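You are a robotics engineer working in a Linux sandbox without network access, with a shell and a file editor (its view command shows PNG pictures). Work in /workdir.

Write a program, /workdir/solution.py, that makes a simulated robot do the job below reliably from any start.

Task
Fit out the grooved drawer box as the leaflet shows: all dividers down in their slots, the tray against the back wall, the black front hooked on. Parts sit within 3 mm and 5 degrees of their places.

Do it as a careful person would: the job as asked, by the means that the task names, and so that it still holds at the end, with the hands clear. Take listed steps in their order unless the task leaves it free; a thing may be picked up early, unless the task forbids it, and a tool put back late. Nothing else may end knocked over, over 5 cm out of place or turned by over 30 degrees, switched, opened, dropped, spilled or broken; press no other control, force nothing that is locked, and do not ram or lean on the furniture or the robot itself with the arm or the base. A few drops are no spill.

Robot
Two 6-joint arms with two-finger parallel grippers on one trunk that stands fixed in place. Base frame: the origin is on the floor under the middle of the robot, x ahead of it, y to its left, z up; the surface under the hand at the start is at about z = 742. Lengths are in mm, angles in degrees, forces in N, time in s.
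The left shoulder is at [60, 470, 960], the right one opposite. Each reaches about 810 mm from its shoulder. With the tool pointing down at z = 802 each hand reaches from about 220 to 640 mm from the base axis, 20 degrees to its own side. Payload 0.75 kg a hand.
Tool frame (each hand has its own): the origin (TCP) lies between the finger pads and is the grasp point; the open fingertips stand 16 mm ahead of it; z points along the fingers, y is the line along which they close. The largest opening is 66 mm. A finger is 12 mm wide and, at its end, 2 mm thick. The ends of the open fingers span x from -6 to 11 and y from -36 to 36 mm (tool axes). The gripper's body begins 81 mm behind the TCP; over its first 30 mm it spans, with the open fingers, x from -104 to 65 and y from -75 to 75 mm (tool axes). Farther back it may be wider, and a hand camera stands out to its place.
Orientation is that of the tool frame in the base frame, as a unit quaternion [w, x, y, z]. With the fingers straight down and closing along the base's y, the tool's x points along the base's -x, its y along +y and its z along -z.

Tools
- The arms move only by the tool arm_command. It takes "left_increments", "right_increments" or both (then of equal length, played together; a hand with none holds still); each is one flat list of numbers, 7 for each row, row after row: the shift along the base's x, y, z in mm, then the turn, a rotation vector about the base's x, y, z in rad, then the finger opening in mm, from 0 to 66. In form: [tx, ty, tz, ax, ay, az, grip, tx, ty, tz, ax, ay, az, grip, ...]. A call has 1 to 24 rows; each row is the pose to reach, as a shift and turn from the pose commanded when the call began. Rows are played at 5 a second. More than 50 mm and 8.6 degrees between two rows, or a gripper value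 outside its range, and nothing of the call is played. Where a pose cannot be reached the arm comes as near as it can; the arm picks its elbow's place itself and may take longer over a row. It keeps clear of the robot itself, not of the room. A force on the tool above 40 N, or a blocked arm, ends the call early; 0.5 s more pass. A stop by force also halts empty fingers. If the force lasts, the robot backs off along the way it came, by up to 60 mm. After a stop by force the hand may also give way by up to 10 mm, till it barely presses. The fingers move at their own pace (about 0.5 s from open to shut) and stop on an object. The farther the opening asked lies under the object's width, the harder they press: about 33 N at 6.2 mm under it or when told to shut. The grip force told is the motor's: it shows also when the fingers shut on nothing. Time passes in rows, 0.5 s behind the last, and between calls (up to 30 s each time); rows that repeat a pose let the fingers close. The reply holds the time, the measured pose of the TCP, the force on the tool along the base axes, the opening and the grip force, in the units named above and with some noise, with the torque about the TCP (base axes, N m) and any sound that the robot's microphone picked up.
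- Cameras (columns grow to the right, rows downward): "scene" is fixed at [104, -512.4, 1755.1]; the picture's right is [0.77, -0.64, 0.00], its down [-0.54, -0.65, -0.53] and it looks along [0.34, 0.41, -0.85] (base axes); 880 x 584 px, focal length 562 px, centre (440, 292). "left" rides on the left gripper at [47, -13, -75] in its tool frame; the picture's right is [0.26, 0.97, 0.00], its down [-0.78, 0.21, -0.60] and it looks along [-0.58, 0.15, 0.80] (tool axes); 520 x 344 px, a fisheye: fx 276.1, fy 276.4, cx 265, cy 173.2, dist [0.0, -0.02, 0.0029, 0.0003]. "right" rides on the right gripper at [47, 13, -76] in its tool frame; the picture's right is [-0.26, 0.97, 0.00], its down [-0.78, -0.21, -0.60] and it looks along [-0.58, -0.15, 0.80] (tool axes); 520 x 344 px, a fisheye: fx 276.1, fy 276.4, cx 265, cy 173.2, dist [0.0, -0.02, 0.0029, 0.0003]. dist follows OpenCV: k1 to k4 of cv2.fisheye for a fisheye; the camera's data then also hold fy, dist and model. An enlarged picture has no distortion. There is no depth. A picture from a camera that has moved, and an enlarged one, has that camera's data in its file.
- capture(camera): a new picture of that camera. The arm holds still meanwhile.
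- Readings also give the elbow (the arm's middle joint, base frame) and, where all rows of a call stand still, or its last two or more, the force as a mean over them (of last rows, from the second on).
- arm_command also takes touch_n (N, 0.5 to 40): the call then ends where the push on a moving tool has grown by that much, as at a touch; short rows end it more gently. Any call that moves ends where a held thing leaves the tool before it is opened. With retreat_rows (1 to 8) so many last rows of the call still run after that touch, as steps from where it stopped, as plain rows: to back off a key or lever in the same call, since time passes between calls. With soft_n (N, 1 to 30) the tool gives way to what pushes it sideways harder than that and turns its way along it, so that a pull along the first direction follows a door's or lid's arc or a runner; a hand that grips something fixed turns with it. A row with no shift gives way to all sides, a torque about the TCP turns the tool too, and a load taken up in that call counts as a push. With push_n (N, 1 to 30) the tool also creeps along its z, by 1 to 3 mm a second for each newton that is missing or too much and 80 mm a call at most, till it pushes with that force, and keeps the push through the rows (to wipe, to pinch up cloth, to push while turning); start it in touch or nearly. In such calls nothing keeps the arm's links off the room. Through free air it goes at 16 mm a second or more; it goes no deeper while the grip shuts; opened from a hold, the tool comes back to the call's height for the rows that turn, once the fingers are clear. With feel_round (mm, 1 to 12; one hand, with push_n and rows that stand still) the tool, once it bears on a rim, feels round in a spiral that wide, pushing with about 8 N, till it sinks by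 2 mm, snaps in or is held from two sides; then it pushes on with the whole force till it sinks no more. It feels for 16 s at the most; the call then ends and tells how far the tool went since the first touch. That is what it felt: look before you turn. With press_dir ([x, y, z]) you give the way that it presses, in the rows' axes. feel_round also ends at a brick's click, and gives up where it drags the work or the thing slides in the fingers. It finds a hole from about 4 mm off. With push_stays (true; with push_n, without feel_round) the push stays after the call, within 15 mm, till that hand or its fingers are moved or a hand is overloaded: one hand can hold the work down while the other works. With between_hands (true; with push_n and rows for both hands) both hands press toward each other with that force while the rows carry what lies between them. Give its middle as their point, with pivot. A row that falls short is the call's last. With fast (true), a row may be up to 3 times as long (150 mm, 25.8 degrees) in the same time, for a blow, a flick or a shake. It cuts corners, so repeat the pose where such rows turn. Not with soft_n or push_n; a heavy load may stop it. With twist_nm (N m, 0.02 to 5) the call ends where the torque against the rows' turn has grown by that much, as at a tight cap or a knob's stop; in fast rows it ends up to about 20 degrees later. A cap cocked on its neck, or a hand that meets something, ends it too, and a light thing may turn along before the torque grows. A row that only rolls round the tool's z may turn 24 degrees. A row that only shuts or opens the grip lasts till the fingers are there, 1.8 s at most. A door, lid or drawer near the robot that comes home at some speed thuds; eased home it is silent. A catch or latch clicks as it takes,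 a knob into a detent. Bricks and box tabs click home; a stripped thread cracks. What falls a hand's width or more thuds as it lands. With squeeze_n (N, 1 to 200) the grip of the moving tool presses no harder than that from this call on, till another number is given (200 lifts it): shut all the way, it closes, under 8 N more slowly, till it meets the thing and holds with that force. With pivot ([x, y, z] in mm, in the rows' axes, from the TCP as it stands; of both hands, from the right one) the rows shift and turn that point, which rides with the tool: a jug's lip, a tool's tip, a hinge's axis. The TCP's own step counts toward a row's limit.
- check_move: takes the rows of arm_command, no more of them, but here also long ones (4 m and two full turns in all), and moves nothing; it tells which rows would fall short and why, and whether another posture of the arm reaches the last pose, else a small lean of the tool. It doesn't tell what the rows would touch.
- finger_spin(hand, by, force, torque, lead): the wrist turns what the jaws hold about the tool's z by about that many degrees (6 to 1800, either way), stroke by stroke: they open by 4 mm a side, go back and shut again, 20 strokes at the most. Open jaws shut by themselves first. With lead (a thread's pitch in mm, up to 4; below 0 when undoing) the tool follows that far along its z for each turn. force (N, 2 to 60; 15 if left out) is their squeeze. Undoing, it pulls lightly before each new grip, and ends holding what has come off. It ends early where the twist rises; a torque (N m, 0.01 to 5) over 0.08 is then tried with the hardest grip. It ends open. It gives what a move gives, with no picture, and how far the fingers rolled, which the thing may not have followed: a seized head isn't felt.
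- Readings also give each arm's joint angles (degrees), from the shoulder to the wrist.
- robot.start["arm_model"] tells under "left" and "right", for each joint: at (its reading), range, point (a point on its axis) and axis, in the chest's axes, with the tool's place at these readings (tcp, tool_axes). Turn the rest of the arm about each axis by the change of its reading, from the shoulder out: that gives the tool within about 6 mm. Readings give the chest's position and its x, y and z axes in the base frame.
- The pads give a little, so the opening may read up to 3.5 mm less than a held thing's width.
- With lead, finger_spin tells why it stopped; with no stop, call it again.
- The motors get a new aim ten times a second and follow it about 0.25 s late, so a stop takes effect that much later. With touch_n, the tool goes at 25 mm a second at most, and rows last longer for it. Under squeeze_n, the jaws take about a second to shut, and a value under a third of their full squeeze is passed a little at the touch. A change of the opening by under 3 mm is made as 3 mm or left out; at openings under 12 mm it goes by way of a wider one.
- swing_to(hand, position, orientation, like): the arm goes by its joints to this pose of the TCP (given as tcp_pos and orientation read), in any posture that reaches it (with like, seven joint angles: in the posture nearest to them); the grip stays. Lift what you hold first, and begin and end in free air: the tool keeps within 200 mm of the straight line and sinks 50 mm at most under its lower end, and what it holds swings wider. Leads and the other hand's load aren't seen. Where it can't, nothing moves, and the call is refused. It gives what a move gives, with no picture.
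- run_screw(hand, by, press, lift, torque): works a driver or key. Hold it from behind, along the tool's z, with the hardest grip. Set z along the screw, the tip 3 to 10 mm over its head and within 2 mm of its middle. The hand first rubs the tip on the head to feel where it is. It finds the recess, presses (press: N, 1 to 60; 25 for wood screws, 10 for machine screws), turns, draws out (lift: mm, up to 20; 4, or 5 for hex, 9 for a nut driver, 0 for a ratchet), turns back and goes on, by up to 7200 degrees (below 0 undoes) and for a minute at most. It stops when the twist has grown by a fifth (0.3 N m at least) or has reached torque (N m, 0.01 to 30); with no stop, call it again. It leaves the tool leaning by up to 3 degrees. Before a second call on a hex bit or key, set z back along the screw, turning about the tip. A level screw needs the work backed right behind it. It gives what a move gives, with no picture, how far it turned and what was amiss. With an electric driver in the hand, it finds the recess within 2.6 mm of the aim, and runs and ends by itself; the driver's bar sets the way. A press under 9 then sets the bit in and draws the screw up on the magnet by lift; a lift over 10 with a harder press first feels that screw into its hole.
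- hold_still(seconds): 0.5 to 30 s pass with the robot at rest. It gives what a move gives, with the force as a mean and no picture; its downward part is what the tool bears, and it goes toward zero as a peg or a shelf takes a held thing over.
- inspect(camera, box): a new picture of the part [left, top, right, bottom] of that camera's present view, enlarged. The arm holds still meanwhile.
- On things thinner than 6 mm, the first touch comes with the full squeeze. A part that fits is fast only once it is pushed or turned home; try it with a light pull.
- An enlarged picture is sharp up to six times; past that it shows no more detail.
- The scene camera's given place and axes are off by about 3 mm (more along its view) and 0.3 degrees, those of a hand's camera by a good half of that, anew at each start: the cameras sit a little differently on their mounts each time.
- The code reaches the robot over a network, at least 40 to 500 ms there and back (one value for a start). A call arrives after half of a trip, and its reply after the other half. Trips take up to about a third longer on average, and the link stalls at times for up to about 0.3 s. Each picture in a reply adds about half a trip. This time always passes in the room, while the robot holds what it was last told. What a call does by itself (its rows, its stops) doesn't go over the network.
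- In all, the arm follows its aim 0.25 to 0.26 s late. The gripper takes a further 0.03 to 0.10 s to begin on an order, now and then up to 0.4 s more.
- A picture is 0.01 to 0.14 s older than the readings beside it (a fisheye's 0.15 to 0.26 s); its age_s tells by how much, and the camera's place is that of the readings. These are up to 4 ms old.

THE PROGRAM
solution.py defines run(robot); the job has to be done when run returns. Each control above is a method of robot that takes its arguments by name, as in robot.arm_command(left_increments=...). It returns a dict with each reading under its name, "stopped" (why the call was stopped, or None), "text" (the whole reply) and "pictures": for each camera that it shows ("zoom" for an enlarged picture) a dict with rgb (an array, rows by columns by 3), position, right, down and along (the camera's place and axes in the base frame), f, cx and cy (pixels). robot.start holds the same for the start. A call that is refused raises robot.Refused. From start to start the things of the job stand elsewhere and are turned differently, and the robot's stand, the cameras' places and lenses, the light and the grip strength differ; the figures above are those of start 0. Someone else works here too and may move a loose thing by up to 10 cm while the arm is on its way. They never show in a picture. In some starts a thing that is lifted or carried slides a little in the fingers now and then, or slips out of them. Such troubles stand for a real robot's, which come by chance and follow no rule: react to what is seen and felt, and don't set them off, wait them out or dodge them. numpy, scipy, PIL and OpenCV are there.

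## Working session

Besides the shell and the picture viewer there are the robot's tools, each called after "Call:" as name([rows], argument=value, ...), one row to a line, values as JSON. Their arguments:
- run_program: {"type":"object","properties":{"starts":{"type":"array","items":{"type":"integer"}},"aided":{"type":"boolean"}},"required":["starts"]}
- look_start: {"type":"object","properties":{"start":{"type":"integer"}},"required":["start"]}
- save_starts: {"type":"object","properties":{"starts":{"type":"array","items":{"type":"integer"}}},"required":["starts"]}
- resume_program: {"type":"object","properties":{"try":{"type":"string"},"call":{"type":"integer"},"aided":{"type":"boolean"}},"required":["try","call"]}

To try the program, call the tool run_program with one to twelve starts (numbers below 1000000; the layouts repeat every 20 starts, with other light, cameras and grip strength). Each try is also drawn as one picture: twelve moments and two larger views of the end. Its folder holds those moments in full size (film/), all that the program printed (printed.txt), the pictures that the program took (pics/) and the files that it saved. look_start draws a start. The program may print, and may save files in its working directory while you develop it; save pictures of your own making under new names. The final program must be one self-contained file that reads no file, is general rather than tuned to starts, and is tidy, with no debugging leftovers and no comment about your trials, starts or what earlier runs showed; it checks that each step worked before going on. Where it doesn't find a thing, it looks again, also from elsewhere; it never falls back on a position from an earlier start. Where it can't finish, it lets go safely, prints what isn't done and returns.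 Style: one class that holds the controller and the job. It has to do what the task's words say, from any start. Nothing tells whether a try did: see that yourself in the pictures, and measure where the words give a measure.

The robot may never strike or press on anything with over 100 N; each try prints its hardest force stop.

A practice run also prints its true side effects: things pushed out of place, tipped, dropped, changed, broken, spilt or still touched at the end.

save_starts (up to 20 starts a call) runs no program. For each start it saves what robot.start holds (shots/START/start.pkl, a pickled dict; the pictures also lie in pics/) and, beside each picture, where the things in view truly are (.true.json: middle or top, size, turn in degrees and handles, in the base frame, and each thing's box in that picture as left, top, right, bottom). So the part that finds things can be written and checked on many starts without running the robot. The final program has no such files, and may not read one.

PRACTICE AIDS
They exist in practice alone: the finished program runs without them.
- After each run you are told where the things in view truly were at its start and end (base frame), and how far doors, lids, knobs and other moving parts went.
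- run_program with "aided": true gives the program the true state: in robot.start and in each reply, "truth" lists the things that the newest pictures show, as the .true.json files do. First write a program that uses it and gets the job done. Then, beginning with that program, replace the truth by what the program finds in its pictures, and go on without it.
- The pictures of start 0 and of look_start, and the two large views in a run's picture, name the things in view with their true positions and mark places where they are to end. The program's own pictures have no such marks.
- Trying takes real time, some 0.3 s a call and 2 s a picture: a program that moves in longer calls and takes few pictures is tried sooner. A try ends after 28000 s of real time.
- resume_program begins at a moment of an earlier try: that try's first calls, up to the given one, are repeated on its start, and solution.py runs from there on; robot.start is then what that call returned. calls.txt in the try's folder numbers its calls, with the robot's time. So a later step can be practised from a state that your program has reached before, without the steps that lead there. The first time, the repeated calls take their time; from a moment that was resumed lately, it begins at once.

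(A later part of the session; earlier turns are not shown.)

```bash
cd /workdir/work; cat src/6_look.py
```

```text
    # ------------------------------------------------------------ looking

    def photograph(self, camera, points):
        """An enlarged view of these points, or None where the camera does not face them."""
        lens = self.lenses[camera]
        M, J = self.locate(camera)
        size = np.array(lens["rgb"].shape[1::-1])
        u = lens_pixels(lens, carry(inverse(M), points))
        margin = 5 + 2 * lens["f"] * np.sqrt(np.trace(J[3:] @ self.cov @ J[3:].T) / 3)
        middle, half = (u.max(0) + u.min(0)) / 2, np.maximum(np.ptp(u, axis=0) / 2 + margin, size / 12)
        low, high = np.clip(middle - half, 0, size), np.clip(middle + half, 0, size)
        if (high - low).min() < 25:
            return None
        hand = camera.split()[0]
        picture = self.robot.inspect(camera=hand, box=[int(v) for v in (*low, *high)])["pictures"]["zoom"]
        return make_view(camera, picture, M)

    def screens(self, camera, without=()):
        """The blocks that may hide something from a camera."""
        return np.concatenate([self.solids(self.things(without), 0.3)] + [
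            self.arm_solids(hand, grow=4, lens=not camera.startswith(hand)) for hand in HANDS])

    def shown(self, view, points):
        """Which of a grid of points the view shows, free of the arms and of known things."""
        coarse = points[::3, ::3].reshape(-1, 3)
        free = (in_picture(view, pixels(view, coarse), 2)
                & in_frame(self.lenses[view.camera], carry(inverse(view.pose), coarse)))
        screens = self.screens(view.camera, view.sought)
        screens[:, :, 4] += 4
        for part in np.array_split(np.nonzero(free)[0], 8):
            free[part] = ~hidden(view.pose[:3, 3], coarse[part], screens)
        free = free.reshape(points[::3, ::3].shape[:2]).repeat(3, 0).repeat(3, 1)
        return free[:points.shape[0], :points.shape[1]]

    def visible(self, camera, eye, name, moved=np.eye(4), screens=None):
        """The edge samples of a thing that a camera at this pose would see, were it so moved."""
        members = self.members(name)
        edges = np.concatenate([carry_edges(self.where(part), self.frames[part].shape.edges)
                                for part in members])
        edges = edges[in_frame(self.lenses[camera], carry(inverse(eye) @ moved, edges[:, :3]))]
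        unmoved = carry(inverse(moved), eye[None, :3, 3])[0]
        edges = edges[~hidden(unmoved, edges[:, :3], self.solids(members, -0.15))]
        screens = self.screens(camera, members) if screens is None else screens
        edges = edges[~hidden(eye[:3, 3], carry(moved, edges[:, :3]), screens)]
        across = 0.4 * edge_slopes(unmoved, edges, 0)[:, :3]
        behind = edges[:, :3] + 9 * unit(edges[:, :3] - unmoved)
        crease = np.logical_and(*(hidden(unmoved, behind + side * across, self.solids(members))
                                  for side in (1, -1)))
        edges[crease, 6] *= 0.4
        return edges

    def relation(self, view, name):
        """A thing's pose, and the twist about it that each unknown gives it against the camera."""
        (view.pose, K), (M, J) = self.locate(view.camera), self.locate(name)
        return M, adjoint(shift(*-M[:3, 3])) @ (J - K)

    def sights(self, views, name, moved=np.eye(4)):
        """The views that would show enough of a thing so moved, each with the edges that it shows."""
        found = []
        for view in views:
            view.pose = self.where(view.camera)
            edges = self.visible(view.camera, view.pose, name, moved)
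            edges = edges[in_picture(view, pixels(view, carry(moved, edges[:, :3])), 3)]
            if len(edges) >= 4:
                found.append((view, edges))
        return found if sum(len(edges) for _, edges in found) >= 10 else []

    def match(self, views, name, doubt=np.zeros((6, 6))):
        """Where these views show a thing, allowing for some more doubt; None if too little shows."""
        sights = self.sights(views, name)
        if not sights:
            return None
        M, G = self.relation(sights[0][0], name)
        A = adjoint(pose(M[:3, :3], (0, 0, 0)))
        prior = G @ self.cov @ G.T + A @ self.about_grip(name, doubt) @ A.T
        twist = rough_fit(sights, M[:3, 3], prior, self.rng)
        sights = self.sights(views, name, motion(twist, M[:3, 3]))
        return fine_fit(sights, M[:3, 3], prior, twist) if sights else None

    def accept(self, name, found):
        view = found.views[0]
        M, G = self.relation(view, name)
        seen = inverse(view.pose) @ motion(found.twist, M[:3, 3]) @ M
        for _ in range(3):
            link = self.cov @ G.T
            self.correct(link @ np.linalg.solve(G @ link, difference(view.pose @ seen, M)))
            M, G = self.relation(view, name)
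        for view, information in zip(found.views, found.information):
            G = self.relation(view, name)[1]
            link = self.cov @ G.T
            self.cov -= link @ np.linalg.solve(np.eye(6) + information @ G @ link, information) @ link.T
        self.cov = (self.cov + self.cov.T) / 2
        if self.is_doubtful(name):
            self.weigh_side(found.views, name)

    def weigh_side(self, views, name):
        """Gathers evidence on which way round a nearly symmetric thing stands."""
        M, frame = self.where(name), self.frames[name]
        for sign, moved in (1, np.eye(4)), (-1, M @ HALF_TURN @ inverse(M)):
            for view, edges in self.sights(views, name, moved):
                frame.side += sign * (edge_offsets(view, carry_edges(moved, edges), 1.2)[1] - 0.4).sum()
        if frame.side < 0:
            self.turn_round(name)

    def fit(self, views, name):
        """Takes in what views show of a thing; gives the fit's score, or None if it is hidden."""
        found = self.match(views, name)
        if found is None:
            return None
        parent = self.frames[name].parent
        if parent in HANDS or (parent is None and found.score < SURE_FIT):
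            doubt = SLID if parent else MOVED
            other = self.match(views, name, doubt)
            if other and other.score > max(found.score + 0.08, POOR_FIT) and other.count > 0.7 * found.count:
                self.loosen(name, doubt)
                found = other
        if found.score > POOR_FIT:
            self.accept(name, found)
        return found.score

    def look(self, cameras, names):
        """Looks at things with these cameras; gives each thing's best score, None where unseen."""
        points = np.concatenate([carry(self.where(part), corners(self.frames[part].shape.solids))
                                 for name in names for part in self.members(name)])
        return self.study([self.photograph(camera, points) for camera in cameras], names)

    def look_closely(self, cameras, names):
        """The same, with pictures of just the ends of the last thing, where they show."""
        M, views = self.where(names[-1]), []
        for camera in cameras:
            seen = carry(inverse(M), self.visible(camera, self.where(camera), names[-1])[:, :3])
            regions = [region for region in end_regions(self.frames[names[-1]].shape)
                       if ((seen[:, 0] > region[0, 0]) & (seen[:, 0] < region[-1, 0])).sum() >= 5]
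            if regions and camera == "scene":
                regions = [np.concatenate(regions)]
            views += [self.photograph(camera, carry(M, region)) for region in regions]
        return self.study(views, names)

    def study(self, views, names):
        """Fits the first thing camera by camera, which places them, and the others in all views at once."""
        self.rest()
        views = list(filter(None, views))
        first = [self.fit([view for view in views if view.camera == camera], names[0])
                 for camera in dict.fromkeys(view.camera for view in views)]
        return {names[0]: max(filter(None, first), default=None),
                **{name: self.fit(views, name) for name in names[1:]}}

    def is_doubtful(self, name):
        frame = self.frames[name]
        return frame.shape.sided and frame.side < 25 and not self.holds_parts(name)

    def holds_parts(self, name):
        return any(frame.parent == name for frame in self.frames.values())

    def outlooks(self, hand, target, distances=(330, 420)):
        """Tool poses, within reach and clear of everything, from which the camera faces a point."""
        mount = inverse(self.frames[hand + " camera"].local)
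        tools = np.array([
            shift(*target) @ turn(2, around * DEG) @ turn(1, (180 - lean) * DEG) @ shift(z=-distance)
            @ turn(2, roll * DEG) @ turn(0, -14 * DEG) @ mount
            for around, lean, distance, roll in product(
                range(0, 360, 30), (12, 26, 38, 50), distances, range(0, 360, 60))])
        q = joints(hand, tools)
        near = np.linalg.norm(wrist_of(tools) - SHOULDER[hand], axis=1) < 585
        tools = tools[near & (q > LOWEST + 0.1).all(1) & (q < HIGHEST - 0.1).all(1)]
        tools = tools[self.rng.permutation(len(tools))[:150]]
        return tools[self.clearance(hand, tools, self.obstacles(hand), 66) > 50] if len(tools) else tools

    def watch(self, hand, name, elsewhere=False):
        """Moves an empty hand to where its camera, with the scene's, tells best how a part sits.

        A held part is to be seen both where it is and down in its seat.
        """
        self.jaws(hand, 66)
        camera, M, host = hand + " camera", self.where(name), PARTS[name].host
        ends = carry(M, lower_ends(PARTS[name].shape)) - M[:3, 3]
        lever = np.concatenate([adjoint(shift(*-end))[:3] for end in ends])
        loose = np.linalg.inv(spread(3, 3, 3, 2, 2, 2))
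        mount, scene, other = self.frames[camera].local, self.where("scene"), other_hand(hand)
        moves = [(1.0, np.eye(4))]
        if self.held(other) == name:
            moves.append((0.5, self.where(host) @ PARTS[name].seat @ inverse(M)))
        stages = [(weight, [(thing, moved if thing == name else np.eye(4), np.concatenate([
            self.solids(self.things([thing, name]), 0.3),
            self.arm_solids(other, moved @ self.where(other), 6)])) for thing in (name, host)])
            for weight, moved in moves]

        def information(source, eye, tool, things):
            own = self.arm_solids(hand, tool, 8, lens=source == "scene")
            total = np.zeros((6, 6))
            for thing, moved, screens in things:
                edges = self.visible(source, eye, thing, moved, np.concatenate([screens, own]))
                slopes = edge_slopes(carry(inverse(moved), eye[None, :3, 3])[0], edges, M[:3, 3])
                total += np.linalg.inv((slopes.T * edges[:, 6] * 4) @ slopes + 0.1 * loose)
            return np.linalg.inv(total)

        here, best = self.where(hand), (np.inf, None)
        earlier = information(camera, here @ mount, here, stages[0][1]) if elsewhere else 0
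        tools = list(self.outlooks(hand, M[:3, 3])[:50])
        if not elsewhere and self.clearance(hand, here[None], self.obstacles(hand))[0] > 35:
            tools.append(here)
        for tool in tools:
            away = np.abs(joints(hand, tool) - joints(hand, here)).max()
            cost = 0.1 * away + 0.2 * (away > 0)
            for weight, things in stages:
                known = (loose + information(camera, tool @ mount, tool, things)
                         + 0.6 * information("scene", scene, tool, things) + (weight == 1) * earlier)
                cost += weight * np.log(np.trace(lever @ np.linalg.solve(known, lever.T)))
            if not elsewhere or away > 0.3:
                best = min(best, (cost, tool), key=lambda option: option[0])
        if best[1] is not None and best[1] is not here:
            self.travel(hand, best[1])

    def enter(self, name, M):
        """Puts a standing thing, with the parts that it holds, at a pose."""
        self.add(name, None, M, STANDING, {"box": BOX, "tray": TRAY, **HOLDERS}[name])
        for part, plan in PARTS.items():
            if plan.holder == name and part not in self.frames:
                self.add(part, name, plan.stored, PLAY, plan.shape)

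    def spot(self, camera, name, middle, half):
        """Searches a stretch of the table for a standing thing with one camera."""
        low, high = np.subtract(middle, half), np.add(middle, half)
        area = np.array(list(product(*zip(low, high), [TABLE + 30])))
        view = self.photograph(camera, area)
        if view is None:
            return False
        known = name in self.frames
        before = self.where(name) if known else shift(z=-1000)
        self.enter(name, before)
        view.sought = [part for part in self.things() if name in (part, self.frames[part].parent)]
        points, rgb = plan_view(view, TABLE, low - 100, high + 100, 6.0)
        free = self.shown(view, points)
        if free.sum() > 300:
            view.table = np.median(tones(rgb)[free], 0)
            pieces = [(self.frames[part].shape, inverse(before) @ self.where(part))
                      for part in self.members(name)]
            base = MAT if name == "box" else TABLE
            for score, M in sightings(view, pieces, base, low, high, self.shown)[:2]:
                if score > 0.8 and self.confirm(camera, name, M):
                    return True
        self.enter(name, before)
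        return False

    def confirm(self, camera, name, M):
        """Takes a close look at a sighting, either way round, and keeps it if it fits well."""
        self.enter(name, M)
        view = self.photograph(camera, np.concatenate([
            carry(self.where(part), corners(self.frames[part].shape.solids)) for part in self.members(name)]))
        found = view and self.match([view], name)
        if name in HOLDERS and view:
            self.enter(name, M @ HALF_TURN)
            other = self.match([view], name)
            if other and (not found or other.score > found.score):
                found = other
            else:
                self.enter(name, M)
        if not found or found.score < POOR_FIT + 0.05 or found.count < 25:
            return False
        self.accept(name, found)
        return True

    def find(self, name, middle=(500, 0), half=(240, 680)):
        """Searches with the scene camera and then, stretch by stretch, with the hands' cameras."""
        if self.spot("scene", name, middle, half):
            return
        strips = np.linspace(-1, 1, 1 + 2 * int(half[1] / 200)) * max(half[1] - 180, 0) + middle[1]
        for attempt, y in product(range(2), sorted(strips, key=lambda y: -abs(y))):
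            hand = "left" if y > 0 else "right"
            hand = other_hand(hand) if self.held(hand) else hand
            self.jaws(hand, 66)
            target = np.array([middle[0], y, TABLE])
            tools = self.outlooks(hand, target, (480, 560))
            if len(tools):
                steep = (tools @ self.frames[hand + " camera"].local)[:, 2, 3]
                self.travel(hand, tools[np.argmax(steep + attempt * self.rng.normal(0, 100, len(tools)))])
                if self.spot(hand + " camera", name, target[:2], (half[0], 200)):
                    return
        raise RuntimeError(f"the {name} was not found")

    def find_limits(self):
        """Finds the near edge of the mat and the foot of the leaflet: the box stays between them."""
        x, y = self.where("box")[:2, 3]
        low, high = (220, y - 450), (900, y + 450)
        view = self.photograph("scene", np.array(list(product(*zip(low, high), [TABLE]))))
        view.sought = []
        points, rgb = plan_view(view, TABLE, low, high, 4.0)
        free, tone = self.shown(view, points), tones(rgb)
        light, red, yellow = np.moveaxis(tone - np.median(tone[free & (points[..., 0] < 650)], 0), -1, 0)
        mat = largest(free & (red < -0.21) & (yellow - red > 0.03) & (light < 0))
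        self.mat_edge = np.percentile(points[mat][:, 0], 1) if mat.sum() > 60 else x
        self.mat_edge = min(self.mat_edge, x - 90)
        paper = points[largest(free & (light > 0.15) & (red < -0.08) & (yellow < -0.11)
                               & (points[..., 0] > x + 100))]
        foot = shift(carry(self.where("box"), corners(BOX.solids))[:, 0].max() + 30, y, TABLE)
        width = -300, 300
        if len(paper) > 300:
            lines = []
            for yaw in np.arange(-20, 21) * DEG:
                local = carry(turn(2, -yaw), paper)
                first = np.percentile(local[:, 0], 0.3)
                lines.append((local[local[:, 0] < first + 10, 1], turn(2, yaw) @ shift(first - 3, 0, TABLE)))
            along, foot = max(lines, key=lambda line: len(line[0]))
            width = min(along.min(), along.max() - 430), max(along.max(), along.min() + 430)
        self.fixtures = np.concatenate([self.fixtures, blocks(
            cuboids([[0, 200, *width, 0, 130], [45, 200, *width, 130, 270]]), foot)])
```

```bash
cd /workdir/work; cat src/7a_plan.py src/7b_job.py src/8_end.py
```

```text
    # ------------------------------------------------------------ planning

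    def options(self, name, hand):
        """The grips, with their costs, that serve both where a part stands and in its seat.

        A grip is the tool's pose in the frame of the part, which may first be turned round.
        """
        form = PARTS[name].shape
        hold = form.holds
        tools, spot, lean = grips(hold.spots, hold.side, form.height - hold.depth, range(-50, 51, 10))
        room = gap(carry(seat_in_box(name) @ tools, hand_points(hold.thickness + LET_GO)),
                   fitted_before(name)).min(1)
        cost = (spot / hold.easy) ** 2 + (lean / (30 * DEG)) ** 2 + crowding(room)
        around = np.concatenate([self.fixtures, self.solids(self.things([name]))])
        found = []
        for turned in [False] if form.sided else [False, True]:
            at = self.where(name) @ turn(2, np.pi * turned) @ tools
            total = cost + np.maximum(workable(hand, at), workable(hand, shift(z=50) @ at))
            for k in np.nonzero(np.isfinite(total))[0]:
                room = gap(carry(at[k], hand_points(hold.thickness + STRADDLE)), around).min()
                found.append(Record(cost=total[k] + crowding(room), grip=tools[k], turned=turned, hand=hand))
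        return [option for option in found if np.isfinite(option.cost)]

    def seat_costs(self, name, boxes):
        """For each pose of the box, the least cost of fitting a part, and the better hand."""
        costs = np.full((2, len(boxes)), np.inf)
        for k, hand in enumerate(HANDS):
            options = self.options(name, hand)
            if options:
                wrists = wrist_of(seat_in_box(name) @ np.array([option.grip for option in options]))
                level = np.float32(carry(boxes, wrists) - SHOULDER[hand])
                rise = level[..., 2] + PARTS[name].shape.entry + 15
                reach = np.hypot(np.hypot(level[..., 0], level[..., 1]), np.maximum(rise, -level[..., 2]))
                costs[k] = (stretch_cost(reach + 4) + [option.cost for option in options]).min(1)
        return costs.min(0), HANDS[costs.min(1).argmin()]

    def choose(self, name):
        """The best hand and grip for a part, with the box where it is; None if there is none."""
        seat = self.where("box") @ seat_in_box(name)
        around = np.concatenate([self.fixtures, self.solids(self.things([name, "box", *self.done]))])
        options = self.options(name, "left") + self.options(name, "right")
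        for option in options:
            hand, at = option.hand, seat @ option.grip
            above = shift(z=PARTS[name].shape.entry + 15) @ at
            start = self.where(name) @ turn(2, np.pi * option.turned) @ option.grip
            option.cost += (max(workable(hand, at), workable(hand, above))
                            + 0.1 * (joints(hand, at) - joints(hand, start))[5] ** 2
                            + crowding(gap(carry(at, hand_points(40)), around).min() - 6))
        best = min(options, key=lambda option: option.cost, default=None)
        return best if best and np.isfinite(best.cost) else None

    def floor_room(self, boxes, outline):
        """For each pose of the box, the gap from an outline on it to what else is on the table."""
        taken = np.ones((800, 500), np.uint8)
        origin = np.array([0, -800])
        for block in np.concatenate([self.fixtures[1:], self.solids(self.things(["box", *self.done]))]):
            points = (corners([np.c_[-block[:, 4], block[:, 4]]]) - block[:, 3]) @ block[:, :3]
            cv2.fillConvexPoly(taken, cv2.convexHull(np.int32(np.rint((points[:, :2] - origin) / 2))), 0)
        distance = 2 * (cv2.distanceTransform(taken, cv2.DIST_L2, 5)
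                        - cv2.distanceTransform(1 - taken, cv2.DIST_L2, 5))
        room = []
        for some in np.array_split(boxes, 20):
            cells = np.clip(np.rint((carry(some, outline)[..., :2] - origin) / 2), 0, (499, 799)).astype(int)
            room.append(distance[cells[..., 1], cells[..., 0]].min(1))
        return np.concatenate(room)

    def box_route(self, names):
        """Poses along which to slide the box for the coming parts; none if it stands well."""
        size = 25, 33, 72
        cells = np.indices(size).reshape(3, -1).T
        start = np.ravel_multi_index((12, 16, 0), size)
        M = self.where("box")
        boxes = turn(2, np.arctan2(M[1, 0], M[0, 0]) + cells[:, 2] * 5 * DEG)
        boxes[:, :3, 3] = np.c_[M[:2, 3] + (cells[:, :2] - (12, 16)) * 12.0, np.full(len(cells), MAT)]
        room = self.floor_room(boxes, ring((-172, 172), (-122, 122)))
        room = np.minimum(room, boxes[:, 0, 3] - self.mat_edge - 20)
        free = room >= min(4, room[start])
        toll = 1 + (np.maximum(22 - room, 0) / 8) ** 2
        ways = []
        for step in list(product((-1, 0, 1), repeat=3))[14:]:
            to = np.ravel_multi_index((cells + step).T, size, mode=("clip", "clip", "wrap"))
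            at = np.nonzero(free & free[to])[0]
            ways.append((0.05 * np.linalg.norm(step) * (toll[at] + toll[to[at]]) / 2, at, to[at]))
        weight, at, to = map(np.concatenate, zip(*ways))
        graph = coo_matrix((weight, (at, to)), shape=(len(cells),) * 2)
        effort, previous = dijkstra(graph, directed=False, indices=start, return_predecessors=True)
        ends = np.nonzero(np.isfinite(effort) & (cells[:, 2] % 2 == 0) & (cells[:, :2].sum(1) % 2 == 0))[0]
        total = effort[ends] + WORTH_A_MOVE * (ends != start) + 0.2 * toll[ends]
        weight, first = 1.0, None
        for name in names:
            cost, hand = self.seat_costs(name, boxes[ends])
            if name == "front":
                cost += crowding(self.floor_room(boxes[ends], ring((-215, -172), (-135, 135))) / 2)
            weight = 0.1 if first not in (None, hand) else weight
            total += weight * np.minimum(cost, 7) if first else cost
            first, weight = first or hand, min(weight, 0.6)
        if not np.isfinite(total.min()):
            raise RuntimeError(f"the box has no place where the {names[0]} can be put in")
        path = [ends[total.argmin()]]
        while path[-1] != start:
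            path.append(previous[path[-1]])
        path = boxes[path[::-1]]
        smooth = [between(b, between(a, c, 0.5), 0.5) for a, b, c in zip(path, path[1:], path[2:])]
        return [path[0], *smooth, path[-1]] if len(path) > 1 else []

    def wall_grips(self, hand, path):
        """Pinches on the box's walls, with how many poses of a path each can follow and its cost."""
        tools, lean = [], []
        for quarter in range(4):
            spots, side = (range(-135, 136, 45), -116) if quarter % 2 == 0 else (range(-80, 81, 40), -166)
            some = grips(spots, side, 65, (-40, -20, 0, 20, 40))
            tools.extend(turn(2, quarter * np.pi / 2) @ some[0])
            lean.extend(some[2])
        points = hand_points(12 + STRADDLE)
        inside = self.solids(["box", *self.done])
        around = np.concatenate([self.fixtures, self.solids(self.things(["box", *self.done]))])
        found = []
        for tool, angle in zip(tools, lean):
            along = np.array(path) @ tool
            cost = workable(hand, along)
            cost[1:][np.abs(np.diff(joints(hand, along)[:, 5])) > 1] = np.inf
            if (np.isfinite(cost[1] + workable(hand, shift(z=35) @ along[0]))
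                    and gap(carry(along[0], points), inside).min() > 5):
                cost[gap(carry(along, points), around).min(1) < 10] = np.inf
                count = np.argmin(np.r_[np.isfinite(cost), False])
                if count > 1:
                    found.append(Record(grip=tool, count=count, hand=hand,
                                        cost=0.5 * cost[:count].max() + (angle / (35 * DEG)) ** 2))
        return found

    def drag_grips(self, path):
        """The pinches, one for each hand if that can be, that take the box farthest along a path."""
        left, right = ([] if self.held(hand) else self.wall_grips(hand, path) for hand in HANDS)
        pairs = []
        for a, b in product(left, right):
            apart = np.linalg.norm((a.grip - b.grip)[:2, 3])
            if apart > 150:
                count = min(a.count, b.count)
                pairs.append((a.cost + b.cost + 250 / apart + 2 * (count < len(path)) - 0.5 * count, count, a, b))
        for _, count, a, b in sorted(pairs, key=lambda pair: pair[0])[:200]:
            if all(self.clearance("left", (M @ a.grip)[None], self.arm_solids("right", M @ b.grip))[0] > 35
                   for M in (path[0], path[count // 2], path[count - 1])):
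                return count, [a, b]
        if not left + right:
            raise RuntimeError("no hand can take hold of the box")
        best = min(left + right, key=lambda one: one.cost - 0.5 * min(one.count, 6))
        return min(best.count, 6), [best]

    # ------------------------------------------------------------ the job

    def look_before_taking(self, hand, names, goal):
        """Brings the open hand over its goal and checks with its own camera what stands there."""
        self.jaws(hand, 66)
        self.travel(hand, raised(hand, goal, 95, 594))
        return self.look(["scene", hand + " camera"], names)

    def take(self, hand, goal, thickness, depth):
        """Lowers the fingers astride a wall and shuts them; tells whether they hold it."""
        self.jaws(hand, thickness + STRADDLE)
        above = shift(z=depth + 12) @ goal
        self.glide(hand, above, 15)
        self.settle(hand, above, 2.0)
        self.glide(hand, goal, 6, learn=False)
        if abs(difference(self.where(hand), goal)[2]) < 6:
            self.settle(hand, goal, 1.2, tries=2)
        if abs(difference(self.where(hand), goal)[2]) < 4 and -3.5 < self.jaws(hand, 0) - thickness < 3:
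            return True
        self.withdraw(hand, thickness + STRADDLE)
        return False

    def withdraw(self, hand, opening, rise=45):
        self.jaws(hand, opening)
        self.glide(hand, shift(z=rise) @ self.where(hand), 10, learn=False)

    def drag(self, path):
        """Slides the box along as much of a path as one hold on its walls allows."""
        count, pinches = self.drag_grips(path)
        holding = []
        for pinch in pinches:
            self.look_before_taking(pinch.hand, ["box"], self.where("box") @ pinch.grip)
        if np.abs(difference(self.where("box"), path[0])[:2]).max() > 12:
            return
        for pinch in pinches:
            if self.take(pinch.hand, self.where("box") @ pinch.grip, 12, 20):
                holding.append(pinch.hand)
        if len(holding) == len(pinches):
            grip = {hand: inverse(path[0]) @ self.where(hand) for hand in holding}
            poses = np.array([between(a, b, share) for a, b in zip(path, path[1:count]) for share in (0.5, 1)])
            self.follow({hand: self.aim(hand, shift(z=-1) @ poses @ grip[hand]) for hand in holding}, learn=False)
            M = between(*[self.where(hand) @ inverse(grip[hand]) for hand in (holding[0], holding[-1])], 0.5)
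            self.add("box", None, shift(*M[:2, 3], MAT) @ turn(2, np.arctan2(M[1, 0], M[0, 0])), STANDING)
        for hand in holding:
            self.jaws(hand, 12 + STRADDLE)
        for hand in holding:
            self.withdraw(hand, 12 + STRADDLE, 60)
        self.jaws(pinches[0].hand, 66)
        self.look(["scene", pinches[0].hand + " camera"], ["box"])

    def shift_box(self, name):
        """Slides the box till this part, and the next ones if possible, can be put in."""
        coming = list(PARTS)[list(PARTS).index(name):]
        for _ in range(6):
            path = self.box_route(coming)
            if not path:
                return
            self.drag(path)

    def pick(self, name):
        """Takes a part and lifts it clear; gives the hand, or None if that failed."""
        option = self.choose(name)
        if option is None:
            return None
        hand, form = option.hand, PARTS[name].shape
        if option.turned:
            self.turn_round(name)
        before = self.where(name)
        holder = self.frames[name].parent
        self.look_before_taking(hand, [holder, name] if holder else [name], before @ option.grip)
        change = difference(self.where(name), before)
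        if np.linalg.norm(change[:3]) > 20 or np.linalg.norm(change[3:]) > 0.15:
            return None
        if not self.take(hand, self.where(name) @ option.grip, form.holds.thickness, form.holds.depth):
            return None
        seen = inverse(self.where(name)) @ self.where(hand)
        grip = option.grip.copy()
        grip[[0, 2], 3] = seen[[0, 2], 3]
        self.add(name, hand, inverse(grip), np.zeros((6, 6)))
        self.loosen(name, GRIPPED)
        self.glide(hand, shift(z=60) @ self.where(hand), 8, learn=False)
        return hand

    def ends(self, name):
        """How far the two lower ends of a part are from their seats: along, across and above."""
        plan = PARTS[name]
        ends = lower_ends(plan.shape)
        return carry(inverse(self.where(plan.host) @ plan.seat) @ self.where(name), ends) - ends

    def observe(self, name, hand, touched=False):
        """Looks closely at a part and at what it goes into; a touch may have shifted either."""
        names = list(dict.fromkeys(["box", PARTS[name].host, name]))
        cameras = [other_hand(hand) + " camera", "scene"]
        self.loosen(name, TOUCHED if touched else CARRIED)
        for host in names[:-1] if touched else ():
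            self.loosen(host, NUDGED)
        if (self.look_closely(cameras, names)["box"] or 0) < SURE_FIT:
            self.look(cameras, names)
        return self.ends(name)

    def oversee(self, name, hand, elsewhere=False):
        """Has the free hand take up a good viewpoint, and looks from there."""
        self.watch(other_hand(hand), name, elsewhere)
        self.look([other_hand(hand) + " camera"], ["box", name])
        return self.observe(name, hand)

    def carrying(self, name, height, aside=(0.0, 0.0)):
        """The tool's pose that puts a held part so far above and beside its seat."""
        plan = PARTS[name]
        return self.where(plan.host) @ plan.seat @ shift(*aside, height) @ inverse(self.frames[name].local)

    def hover(self, name, hand, rim, aside):
        """Brings a held part level and close over a rim, by sight."""
        for _ in range(6):
            off = self.ends(name) - [*aside, rim]
            low = off[:, 2].min()
            if low < 2:
                self.glide(hand, shift(z=8 - low) @ self.where(hand), 5, learn=False)
            elif np.abs(off[:, :2]).max() < 2.5 and off[:, 2].max() < 13:
                return
            else:
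                self.glide(hand, self.carrying(name, rim + 9, aside))
            self.observe(name, hand, touched=low < 2)

    def pass_rim(self, name, hand, rim, aside):
        """Runs up to a rim till the readings show the part true over its slots, then goes on down."""
        def path(heights):
            return {hand: self.aim(hand, np.array([self.carrying(name, rim + h, aside) for h in heights]))}

        for attempt in range(10):
            self.follow(path([9, 12, 12, 9, 6.5, 4]), pause=False)
            miss = np.abs(self.ends(name)[:, :2] - aside).max(0)
            if (miss < np.multiply((0.4, 0.8), 1 + attempt / 8)).all() or attempt == 9:
                break
            self.arms[hand].onward = None
        self.follow(path([1.5, -1, -3.5, -6, -8]), learn=False)

    def lower(self, name, hand, aside):
        """Takes a held part down to its seat, step by step. An end that lags rubs or rests on
        something: the part is then levelled and led a little farther from that end's wall."""
        rim, lean, misses = PARTS[name].shape.entry, 0.0, 0
        for _ in range(30):
            heights = self.ends(name)[:, 2]
            top, lag = heights.max(), heights[1] - heights[0]
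            if top > rim - 3:
                if misses:
                    self.oversee(name, hand, elsewhere=True)
                    lean -= 0.4 * np.sign(lag) * (abs(lag) > 3)
                self.hover(name, hand, rim, (lean, aside))
                self.pass_rim(name, hand, rim, (lean, aside))
                misses += 1
            elif abs(lag) > 3.5:
                lean = np.clip(lean - 0.4 * np.sign(lag), -1.2, 1.2)
                self.glide(hand, self.carrying(name, top + 1, (lean, aside)), 3, learn=False)
            elif top > 2:
                self.glide(hand, self.carrying(name, top - 16 if top > 19 else -1.5, (lean, aside)), 3, learn=False)
            else:
                return True
            self.observe(name, hand, touched=True)
        return False

    def insert(self, name, hand):
        plan = PARTS[name]
        form = plan.shape
        aside = {"tray": -5.0, "front": 0.0}.get(name, 0.0)
        self.travel(hand, self.carrying(name, form.entry + 28, (0, -15 if name == "front" else aside)))
        self.oversee(name, hand)
        self.hover(name, hand, form.entry, (0, aside))
        if len(self.visible("scene", self.where("scene"), name)) < 0.12 * len(form.edges):
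            self.oversee(name, hand, elsewhere=True)
        if not self.lower(name, hand, aside):
            return False
        if name == "tray":
            self.glide(hand, self.carrying(name, 0, (0, 3)), 3, learn=False)
            off = self.observe(name, hand, True)
        self.attach(name, plan.host)
        self.withdraw(hand, form.holds.thickness + LET_GO, 70)
        off = self.observe(name, hand, True)
        return np.abs(off).max() < 6

    def work(self):
        self.survey()
        for name in PARTS:
            for _ in range(4):
                self.shift_box(name)
                hand = self.pick(name)
                if hand:
                    break
            else:
                raise RuntimeError(f"the {name} could not be picked up")
            if not self.insert(name, hand):
                raise RuntimeError(f"the {name} did not go in")
            self.done.append(name)

    def survey(self):
        for hand in HANDS:
            self.park(hand)
        for name in "box", "divider rack", "front holder", "tray", "small holder":
            self.find(name)
        self.find_limits()


def run(robot):
    DrawerFitter(robot).work()
```

```bash
cd /workdir/work; cat src/3_pictures.py dev.py sol_dev.py
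```

```text
# ---------------------------------------------------------------- pictures

def camera_pose(picture):
    axes = np.array([picture["right"], picture["down"], picture["along"]]).T
    return pose(Rotation.from_matrix(axes).as_matrix(), picture["position"])


def lens_pixels(lens, local):
    """Pixels in a camera's own, unenlarged picture of points in its frame."""
    side = np.hypot(local[:, 0], local[:, 1]) + 1e-9
    angle = np.arctan2(side, local[:, 2])
    if lens.get("dist") is None:
        radius = np.tan(np.minimum(angle, 1.4))
    else:
        radius = angle * np.polyval([*lens["dist"][::-1], 1], np.minimum(angle, 1.3) ** 2)
    return local[:, :2] * (lens["f"] * radius / side)[:, None] + [lens["cx"], lens["cy"]]


def in_frame(lens, local):
    u = lens_pixels(lens, local)
    return ((u > 2) & (u < np.array(lens["rgb"].shape[1::-1]) - 2)).all(-1)


def make_view(camera, picture, M):
    rgb = picture["rgb"]
    image = cv2.GaussianBlur(np.log(rgb.astype(np.float32) + 25), (0, 0), 0.9)
    angle, strength = gradients(image, 0.8)
    grain = np.median(strength)
    low = max(0.01, 2.2 * grain) * 1e4
    ridge = cv2.Canny((strength * np.cos(angle) * 1e4).astype(np.int16),
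                      (strength * np.sin(angle) * 1e4).astype(np.int16),
                      low, 1.8 * low, L2gradient=True) > 0
    distance = [cv2.distanceTransform(
        np.uint8(~ridge | (np.abs(np.sin(angle - k * np.pi / 12)) > 0.26)), cv2.DIST_L2, 3)
        for k in range(12)]
    return Record(camera=camera, pose=M, rgb=rgb, image=image, distance=np.stack(distance),
                  faint=max(0.012, 2 * grain), f=picture["f"], size=np.array(rgb.shape[1::-1]),
                  centre=np.array([picture["cx"], picture["cy"]]) - 0.5)


def gradients(image, blur):
    gx, gy = (cv2.Sobel(image, cv2.CV_32F, *order) / 8 for order in ((1, 0), (0, 1)))
    xx, yy, xy = (cv2.GaussianBlur(a.sum(-1), (0, 0), blur) for a in (gx * gx, gy * gy, gx * gy))
    return np.arctan2(2 * xy, xx - yy) / 2, np.sqrt(np.hypot(xx - yy, 2 * xy))


def pixels(view, points):
    local = (points - view.pose[:3, 3]) @ view.pose[:3, :3]
    return local[..., :2] / np.maximum(local[..., 2:], 1) * view.f + view.centre


def in_picture(view, u, border=0):
    return ((u >= border) & (u <= view.size - 1 - border)).all(-1)


def edge_slopes(eye, edges, about):
    """How far a twist about a point moves each edge sample across its line of sight."""
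    normal = unit(np.cross(edges[:, 3:6], edges[:, :3] - eye))
    return np.c_[normal, np.cross(edges[:, :3] - about, normal)]


def edge_pixels(view, edges):
    """Pixel, half stretch, normal and pixels per mm of each edge sample."""
    points, stretch = edges[:, :3], edges[:, 3:6]
    u = pixels(view, points)
    along = pixels(view, points + stretch) - u
    normal = unit(along[:, ::-1] * [-1, 1])
    across = pixels(view, points + edge_slopes(view.pose[:3, 3], edges, 0)[:, :3]) - u
    scale = (across * normal).sum(1)
    return u, along, normal * np.sign(scale)[:, None], np.abs(scale) + 1e-6


def edge_offsets(view, edges, slack):
    """For each sample the offset in mm of the best edge near it, its worth, and the tolerance."""
    u, along, normal, scale = edge_pixels(view, edges)
    tolerance = np.maximum(1.0, 0.4 * scale)
    reach = int(2.5 * slack * np.median(tolerance)) + 3
    steps = np.arange(-reach, reach + 1)
    grid = (u[:, None, None] + steps[:, None, None] * normal[:, None, None]
            + np.linspace(-0.85, 0.85, 7)[:, None] * along[:, None, None]).astype(np.float32)
    profile = cv2.remap(view.image, grid.reshape(len(u), -1, 2), None, cv2.INTER_LINEAR,
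                        borderMode=cv2.BORDER_REPLICATE).reshape(len(u), -1, 7, 3).mean(2)
    slope = np.linalg.norm(profile[:, 2:] - profile[:, :-2], axis=-1) / 2
    a, b, c = slope[:, :-2], slope[:, 1:-1], slope[:, 2:]
    peak = (b > a) & (b >= c)
    offset = steps[2:-2] + peak * 0.5 * (a - c) / np.minimum(a - 2 * b + c, -1e-9)
    worth = (peak * b ** 2 / (b ** 2 + view.faint ** 2)
             / (1 + (offset / (slack * tolerance[:, None])) ** 2) ** 2)
    best = np.arange(len(u)), worth.argmax(1)
    return offset[best] / scale, worth[best], tolerance / scale


def rough_fit(sights, about, prior, rng):
    """Random search, coarse to fine, for the twist that lays the samples on the pictures' edges.

    Each sight is a view with the edge samples that it should show.
    """
    root = 1.2 * np.linalg.cholesky(prior + 1e-12 * np.eye(6))
    probes, slopes = [], []
    for view, edges in sights:
        some = edges[rng.permutation(len(edges))[:220 // len(sights)]]
        _, _, normal, scale = edge_pixels(view, some)
        finest = max(1.2, 0.4 * np.median(scale))
        slopes.append(edge_slopes(view.pose[:3, 3], some, about) @ root * scale[:, None] / finest)
        probes.append(Record(view=view, arms=np.float32(some[:, :3] - about), finest=finest,
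                             way=np.rint(np.arctan2(*normal.T[::-1]) / (np.pi / 12)).astype(int) % 12,
                             share=some[:, 6] * len(edges) / len(some)))
    slopes, share = np.concatenate(slopes), np.concatenate([probe.share for probe in probes])
    power, axes = np.linalg.eigh(slopes.T @ slopes / len(slopes))
    swing = np.sqrt(np.maximum(power, 1e-9))
    if swing[-1] < 0.7:
        return np.zeros(6)

    def distances(z):
        twist = z @ root.T
        turns, out = Rotation.from_rotvec(twist[:, 3:]).as_matrix(), []
        for probe in probes:
            view, to_camera = probe.view, inverse(probe.view.pose)
            local = (probe.arms @ np.float32(to_camera[:3, :3] @ turns).swapaxes(1, 2)
                     + np.float32(carry(to_camera, about + twist[:, :3]))[:, None])
            u = np.rint(local[..., :2] / np.maximum(local[..., 2:], 1) * view.f + view.centre)
            x, y = np.clip(u, 0, view.size - 1).astype(int).transpose(2, 0, 1)
            out.append(np.where(in_picture(view, u), view.distance[probe.way, y, x], 99) / probe.finest)
        return np.concatenate(out, 1)

    def ranking(tolerance):
        return np.argsort(0.004 * (z * z).sum(1) - 1 / (1 + (d / tolerance) ** 2) @ share / share.sum())

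    coarsest = max(1.5, 0.25 * np.cbrt(np.maximum(swing[-3:], 0.8).prod()))
    large = coarsest > 2
    z = rng.normal(size=(3000 if large else 600, 6))
    z[0] = 0
    d = distances(z)
    for k, tolerance in enumerate(np.geomspace(coarsest, 1, 14 if large else 7)):
        keep = ranking(tolerance)[:max(8, int(60 * 0.82 ** k))]
        z, d = z[keep], d[keep]
        steps = rng.normal(size=(250, 6)) * rng.uniform(0.2, 1, (250, 1))
        fresh = z[rng.integers(len(z), size=250)] + steps * np.minimum(0.5, tolerance / swing) @ axes.T
        z, d = np.concatenate([z, fresh]), np.concatenate([d, distances(fresh)])
    return root @ z[ranking(1)[0]]


def fine_fit(sights, about, prior, twist):
    """Refines a twist; gives it with the information that each view holds and a score."""
    pull = np.linalg.inv(prior + 1e-12 * np.eye(6))
    for slack in 2.0, 1.4, 1.0, 1.0, 1.0:
        information, push, worths = [], -pull @ twist, []
        for view, edges in sights:
            moved = carry_edges(motion(twist, about), edges)
            offset, worth, tolerance = edge_offsets(view, moved, slack)
            slopes = edge_slopes(view.pose[:3, 3], moved, about + twist[:3])
            weighted = slopes.T * worth * edges[:, 6] / (0.7 * tolerance) ** 2
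            information.append(weighted @ slopes)
            push += weighted @ offset
            worths.append(np.c_[worth, edges[:, 6]])
        step = np.linalg.solve(sum(information) + pull, push)
        turned = Rotation.from_rotvec(step[3:]) * Rotation.from_rotvec(twist[3:])
        twist = np.r_[twist[:3] + step[:3], turned.as_rotvec()]
    worth, weight = np.concatenate(worths).T
    return Record(twist=twist, views=[view for view, _ in sights], information=information,
                  count=len(worth), score=np.average(worth, weights=weight))


def plan_view(view, height, low, high, pitch):
    """The picture as seen from straight above, on the level plane at that height."""
    x, y = np.meshgrid(np.arange(low[0], high[0], pitch), np.arange(low[1], high[1], pitch))
    points = np.stack([x, y, np.full_like(x, height)], -1)
    u = pixels(view, points).astype(np.float32)
    blur = 0.4 * pitch * view.f / np.linalg.norm(points.mean((0, 1)) - view.pose[:3, 3])
    rgb = cv2.GaussianBlur(view.rgb.astype(np.float32), (0, 0), blur)
    return points, cv2.remap(rgb, u, None, cv2.INTER_LINEAR, borderMode=cv2.BORDER_REPLICATE)


def tones(rgb):
    r, g, b = np.moveaxis(np.log(rgb + 8), -1, 0)
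    return np.stack([g, r - g, g - b], -1)


def largest(mask):
    """The largest connected patch of a mask, without its fringe."""
    count, labels, stats, _ = cv2.connectedComponentsWithStats(cv2.erode(np.uint8(mask), np.ones((2, 2))))
    return labels == (1 + stats[1:, cv2.CC_STAT_AREA].argmax() if count > 1 else -1)


def sightings(view, pieces, base, low, high, shown):
    """The likeliest level places of a set of (shape, pose), by the edges and colour of its top.

    shown tells for a grid of points which of them the picture shows.
    """
    pitch = 2.5
    outline = np.concatenate([carry(M, corners(form.solids)) for form, M in pieces])
    top, radius = outline[:, 2].max(), int(np.hypot(*outline[:, :2].T).max() / pitch) + 3
    points, rgb = plan_view(view, base + top, np.subtract(low, radius * pitch),
                            np.add(high, radius * pitch), pitch)
    angle, strength = gradients(np.log(rgb + 25), 1.0)
    strength = strength / (strength + 0.04)
    colours = sorted({form.colour for form, _ in pieces})
    tone = tones(rgb) - view.table
    layers = [strength * np.cos(2 * angle), strength * np.sin(2 * angle)]
    for mean, deviation in (COLOURS[colour] for colour in colours):
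        layers.append(np.exp(-0.5 * (((tone - mean) / deviation) ** 2).sum(-1)))
    layers = np.float32(np.dstack(layers) * shown(view, points)[..., None])
    scores, yaws = [], np.arange(0, 360, 3) * DEG
    for yaw in yaws:
        pattern = np.zeros((len(colours) + 2, 2 * radius + 1, 2 * radius + 1), np.float32)
        count = 0
        for form, M in pieces:
            edges = carry_edges(turn(2, yaw) @ M, form.edges)
            edges = edges[edges[:, 2] > top - 2]
            x, y = np.rint(edges[:, :2].T / pitch + radius).astype(int)
            twice = 2 * np.arctan2(edges[:, 3], -edges[:, 4])
            np.add.at(pattern, (0, y, x), np.cos(twice))
            np.add.at(pattern, (1, y, x), np.sin(twice))
            count += len(edges)
            for solid in form.solids:
                face = carry(turn(2, yaw) @ M, corners([solid]))
                if face[:, 2].max() > top - 0.5:
                    hull = cv2.convexHull(np.int32(np.rint(face[:, :2] / pitch + radius)))
                    cv2.fillConvexPoly(pattern[2 + colours.index(form.colour)], hull, 1)
        pattern[:2] *= 1.5 / count
        pattern[2:] /= pattern[2:].sum()
        scores.append(cv2.matchTemplate(layers, np.dstack(pattern), cv2.TM_CCORR))
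    best, way = np.max(scores, 0), np.argmax(scores, 0)
    found = []
    for _ in range(4):
        row, column = np.unravel_index(best.argmax(), best.shape)
        place = shift(*points[row + radius, column + radius, :2], base)
        found.append((best[row, column], place @ turn(2, yaws[way[row, column]])))
        cv2.circle(best, (int(column), int(row)), 8, -1, -1)
    return found


"""Development harness: builds main.py from src/, logs calls, draws fits."""
import glob, os, pickle, sys, time, json, zlib
import numpy as np, cv2
np.set_printoptions(precision=2,suppress=True,linewidth=220)
def build(dst='/workdir/work/main.py'):
    open(dst,'w').write(''.join(open(f).read() for f in sorted(glob.glob('/workdir/work/src/*.py'))))
def load(path):
    import importlib.util
    spec=importlib.util.spec_from_file_location('main',path); m=importlib.util.module_from_spec(spec); sys.modules['main']=m; spec.loader.exec_module(m); return m
class Tap:
    """wraps the robot: keeps truth away from the program, records the replies"""
    def __init__(s,robot,n=0):
        s._r=robot; s.Refused=robot.Refused; s.truth={}; s.n=n; s.f=open('calls.pkl','wb'); s.last={}
        s.start=s._take('start',{'base':n},robot.start)
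    def _take(s,name,kw,r):
        r=dict(r); 
        for t in r.get('truth') or []: pass
        if r.get('truth'): s.truth=r['truth']
        if 'clock' in r: s.last=r
        small=dict(r); small['pictures']={k:{**p,'rgb':p['rgb'] if name=='start' else None} for k,p in (r.get('pictures') or {}).items()}
        pickle.dump((name,kw,small),s.f); s.f.flush()
        if r.get('stopped'): log('STOPPED',s.n,name,r['stopped'])
        return r
    def __getattr__(s,name):
        def call(**kw):
            s.n+=1
            try: r=getattr(s._r,name)(**kw)
            except s.Refused as e:
                pickle.dump((name,kw,str(e)),s.f); log('REFUSED',s.n,name,e); raise
            return s._take(name,kw,r)
        return call
LOG=None
def log(*a):
    global LOG
    if LOG is None: LOG=open('log.txt','w')
    print(*a,file=LOG,flush=True)
def overlay(m,view,edges,worth=None):
    im=np.ascontiguousarray(np.clip((view.rgb/255.)**.75*255,0,255).astype(np.uint8))
    for k,(a,b) in enumerate(zip(m.pixels(view,edges[:,:3]-.35*edges[:,3:6]),m.pixels(view,edges[:,:3]+.35*edges[:,3:6]))):
        col=(0,255,255) if worth is None or worth[k]>.4 else (255,0,255)
        cv2.line(im,tuple(np.rint(a*16).astype(int)),tuple(np.rint(b*16).astype(int)),col,1,cv2.LINE_AA,4)
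    return im
def instrument(m,save=True):
    F=m.DrawerFitter; os.makedirs('fits',exist_ok=True)
    def wrap(name,after=None,before=None):
        if not hasattr(F,name): return
        old=getattr(F,name)
        def new(self,*a,**k):
            if before: before(self,*a,**k)
            t=time.process_time(); r=old(self,*a,**k)
            if after: after(self,r,time.process_time()-t,*a,**k)
            return r
        setattr(F,name,new)
    def photo(self,r,t,camera,points):
        if r: r.n=self.robot.n; r.drawn=[]
    wrap('photograph',photo)
    def match(self,r,t,views,name,doubt=None):
        tag=' '.join(f'#{v.n}{v.camera[0]}' for v in (r.views if r else views))
        if r is None: log(f'    {tag} {name}: hidden'); return
        M=self.where(name); R=M[:3,:3]
        log(f'    {tag} {name}{"" if doubt is None else " wide"}: {r.score:.2f} n{r.count} d{(r.twist[:3]@R).round(1)}{np.degrees(r.twist[3:]@R).round(1)}')
        if save:
            mv=m.motion(r.twist,M[:3,3])
            for view,e in self.sights(r.views,name,mv):
                e=m.carry_edges(mv,e); w=m.edge_offsets(view,e,1.0)[1]
                pickle.dump((view.n,name,m.pixels(view,e[:,:3]-.35*e[:,3:6]).astype(np.float32),m.pixels(view,e[:,:3]+.35*e[:,3:6]).astype(np.float32),w.astype(np.float16),r.score,view.pose,mv@M),open('fits/all.pkl','ab'))
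    def snap(self,views,names):
        views=list(filter(None,views))
        if save:
            fr={k:{**vars(v),'shape':None} for k,v in self.frames.items()}
            pickle.dump(dict(frames=fr,cov=self.cov.astype(np.float64),arms=self.arms,done=list(self.done),fixtures=self.fixtures,mat=self.mat_edge,views=[(v.n,v.camera,v.f,v.centre) for v in views],names=names),open(f'fits/s{views[0].n if views else 0}.pkl','wb'))
    wrap('study',before=snap)
    wrap('match',match)
    def brief(a): return ' '.join(x if isinstance(x,str) else str(x[:3,3].round(0)) if getattr(x,'shape',0)==(4,4) else f'{len(x)} to {x[-1][:2,3].round(0)} {np.degrees(np.arctan2(x[-1][1,0],x[-1][0,0])):.0f}' if isinstance(x,list) and x and getattr(x[0],'shape',0)==(4,4) else str(x)[:40] for x in a)
    for name in ('travel','watch','find','pick','insert','drag','turn_round','anchor','press','release','shift_box','recover','regrip'):
        wrap(name,before=lambda self,*a,_n=name,**k:log(f'[{self.robot.n} t{self.robot.last.get("clock",0):.0f}] {_n}',brief(a)),
             after=(lambda self,r,t,*a,_n=name,**k:log(f'   {_n} ->',r if isinstance(r,(bool,str,np.bool_,type(None))) else '',f'{t:.1f}s')) if name in ('pick','insert','drag','shift_box') else None)
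    wrap('weigh_side',lambda self,r,t,views,name:log(f'      side {name} {self.frames[name].side:.1f}'))
    wrap('route',lambda self,r,t,hand,goal:r[0]>1 and log(f'      route lack {r[0]:.0f} rows {len(r[1])} {t:.1f}s'))
    def settle(self,r,t,hand,goal,*a,**k):
        d=m.difference(self.where(hand),goal); log(f'    [{self.robot.n}] settle {r} {d[:3].round(1)} {np.degrees(d[3:]).round(2)} F{self.robot.last[hand+"_ft_force"]}')
    wrap('settle',settle)
    wrap('jaws',lambda self,r,t,hand,o:o<10 and log(f'    [{self.robot.n}] jaws {hand} {r} {self.robot.last[hand+"_grip_force"]}N'))
    def offs(self,r,t,name,hand,*a,**k):
        P=m.PARTS[name]; D=m.inverse(self.where(P.host)@P.seat)@self.where(name); r=self.ends(name)
        g=(m.inverse(self.where(name))@self.where(hand)@m.FINGERTIP)
        log(f'    [{self.robot.n}] ends {name} {r[0].round(1)} {r[1].round(1)} roll {np.degrees(D[2,1]):.1f} grip {g[:3,3].round(1)} p{np.degrees(np.arcsin(g[0,2])):.1f} r{np.degrees(g[1,2]):.1f} y{np.degrees(g[1,0]):.1f} F{self.robot.last[hand+"_ft_force"]}')
    wrap('observe',offs)
    def fol(self,r,t,paths,learn=True,pause=True):
        if not pause:
            h=list(paths)[0]; e=self.ends(self.held(h)); log(f'      [{self.robot.n}] run-up {e[0].round(1)} {e[1].round(1)}')
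    wrap('follow',fol)
    def pre(self,name,hand,touched=False):
        if touched: e=self.ends(name); log(f'      [{self.robot.n}] read {e[0].round(1)} {e[1].round(1)}')
    wrap('observe',before=pre)
def state(m,f):
    for n in f.things():
        M=f.where(n); log(f'  {n}: {M[:3,3].round(1)} yaw {np.degrees(np.arctan2(M[1,0],M[0,0])):.1f} tilt {np.degrees(np.arccos(min(1,M[2,2]))):.1f} in {f.frames[n].parent} side {f.frames[n].side:.0f}')
    for h in m.HANDS: log(' ',h,'offsets',np.degrees(f.frames[h+' joints'].local),'sag',np.degrees(f.arms[h].sag),'fric',np.degrees(f.arms[h].friction))
    log('  mat',f.mat_edge,'leaflet',(-f.fixtures[-2][:,3]@f.fixtures[-2][:,:3]-100*f.fixtures[-2][0,:3]).round(0),f.fixtures[-2][:,4])
def start(robot,path='/workdir/work/main.py'):
    import shutil; shutil.copy(path,'main.py')
    m=load('main.py'); instrument(m); f=m.DrawerFitter(Tap(robot)); return m,f
def restore(m,run,n):
    """a fitter in the state of snapshot n of a run, with that look's views"""
    import tape; from PIL import Image; from types import SimpleNamespace as R
    run=tape.rundir(run); calls,F=tape.files(run); S=pickle.load(open(f'{run}/fits/s{n}.pkl','rb'))
    first=calls[0][2] if calls[0][2].get('pictures') else pickle.load(open(run+'/first.pkl','rb'))
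    f=m.DrawerFitter(R(start=first)); f.first=first
    f.cov=S['cov']; f.done=S['done']; f.fixtures=S['fixtures']; f.mat_edge=S['mat']
    for h in m.HANDS: vars(f.arms[h]).update(vars(S['arms'][h]))
    shapes={'box':m.BOX,**m.HOLDERS,**{k:v.shape for k,v in m.PARTS.items()}}
    f.frames={k:R(**{**v,'shape':shapes.get(k)}) for k,v in S['frames'].items()}
    views=[]; base=calls[0][1].get('base',0)
    for k,cam,foc,c in S['views']:
        v=m.make_view(cam,{**calls[k-base][2]['pictures']['zoom'],'rgb':np.array(Image.open(F[k-base]).convert('RGB'))},f.where(cam)); v.n=k; views.append(v)
    return f,views,S['names']
def resume(robot,run,n,call,path='/workdir/work/main.py'):
    import shutil; shutil.copy(path,'main.py')
    m=load('main.py'); instrument(m); f,views,names=restore(m,run,n); f.robot=Tap(robot,call); pickle.dump(f.first,open('first.pkl','wb'))
    f.study(views,names); return m,f
if __name__=='__main__': build()
import sys; sys.path.insert(0,'/workdir/work')
import dev, numpy as np
def run(robot):
    m,f=dev.start(robot)
    try:
        f.work()
    except RuntimeError as e: print('ERR',e)
    finally: dev.state(m,f)
```

```bash
cd /workdir/runs; awk '/pick tray$/{f=1} f{print} /insert tray /{if(f) exit}' 016_start23/log.txt | cut -c1-170 | head -50
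```

```text
[437 t856] pick tray
[437 t856] turn_round tray
[438 t858] travel right [ 556. -439.  861.]
    #442s tray: 0.82 n145 d[ 0.1 -0.1 -0.2][ 0. -0.  0.]
    #443r tray: 0.64 n100 d[-2.3 -0.2 -1.2][0.1 0.4 0.1]
    [446] settle True [-0.9 -0.4 -0.8] [0.11 0.2  0.09] F[-6.2, -1.0, -0.3]
    [447] settle True [ 0.7 -0.3 -0.4] [-0.2   0.    0.11] F[-4.0, 0.0, -1.2]
    [448] jaws right 0.0 26.1N
   pick -> None 0.8s
[450 t884] shift_box tray
   shift_box -> None 0.6s
[450 t884] pick tray
[451 t887] travel right [ 555. -439.  861.]
    #453s tray: 0.07 n145 d[-0.  0.  0.][ 0. -0. -0.]
    #453s tray wide: 0.84 n198 d[ -6.3 -67.4  -0.1][ 0.  -0.  -2.8]
    #454r tray: 0.68 n106 d[-0.9  0.3 -1.2][0.2 0.2 0.1]
   pick -> None 0.5s
[455 t891] shift_box tray
   shift_box -> None 0.6s
[455 t891] pick tray
[455 t891] travel right [ 542. -506.  861.]
    #457s tray: 0.81 n225 d[ 0.1 -0.1 -0.1][ 0. -0.  0.]
    #458r tray: 0.59 n100 d[-0.2  0.3 -0.1][-0.   0.1  0. ]
    [461] settle True [ 1.6 -0.8  0.1] [ 0.06 -0.2   0.14] F[4.6, -0.2, -1.1]
    [462] settle True [ 0.3 -0.3 -1.2] [0.02 0.15 0.05] F[-0.2, -0.3, -1.5]
    [463] jaws right 7.2 33.1N
   pick -> right 0.4s
[464 t908] insert tray right
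```

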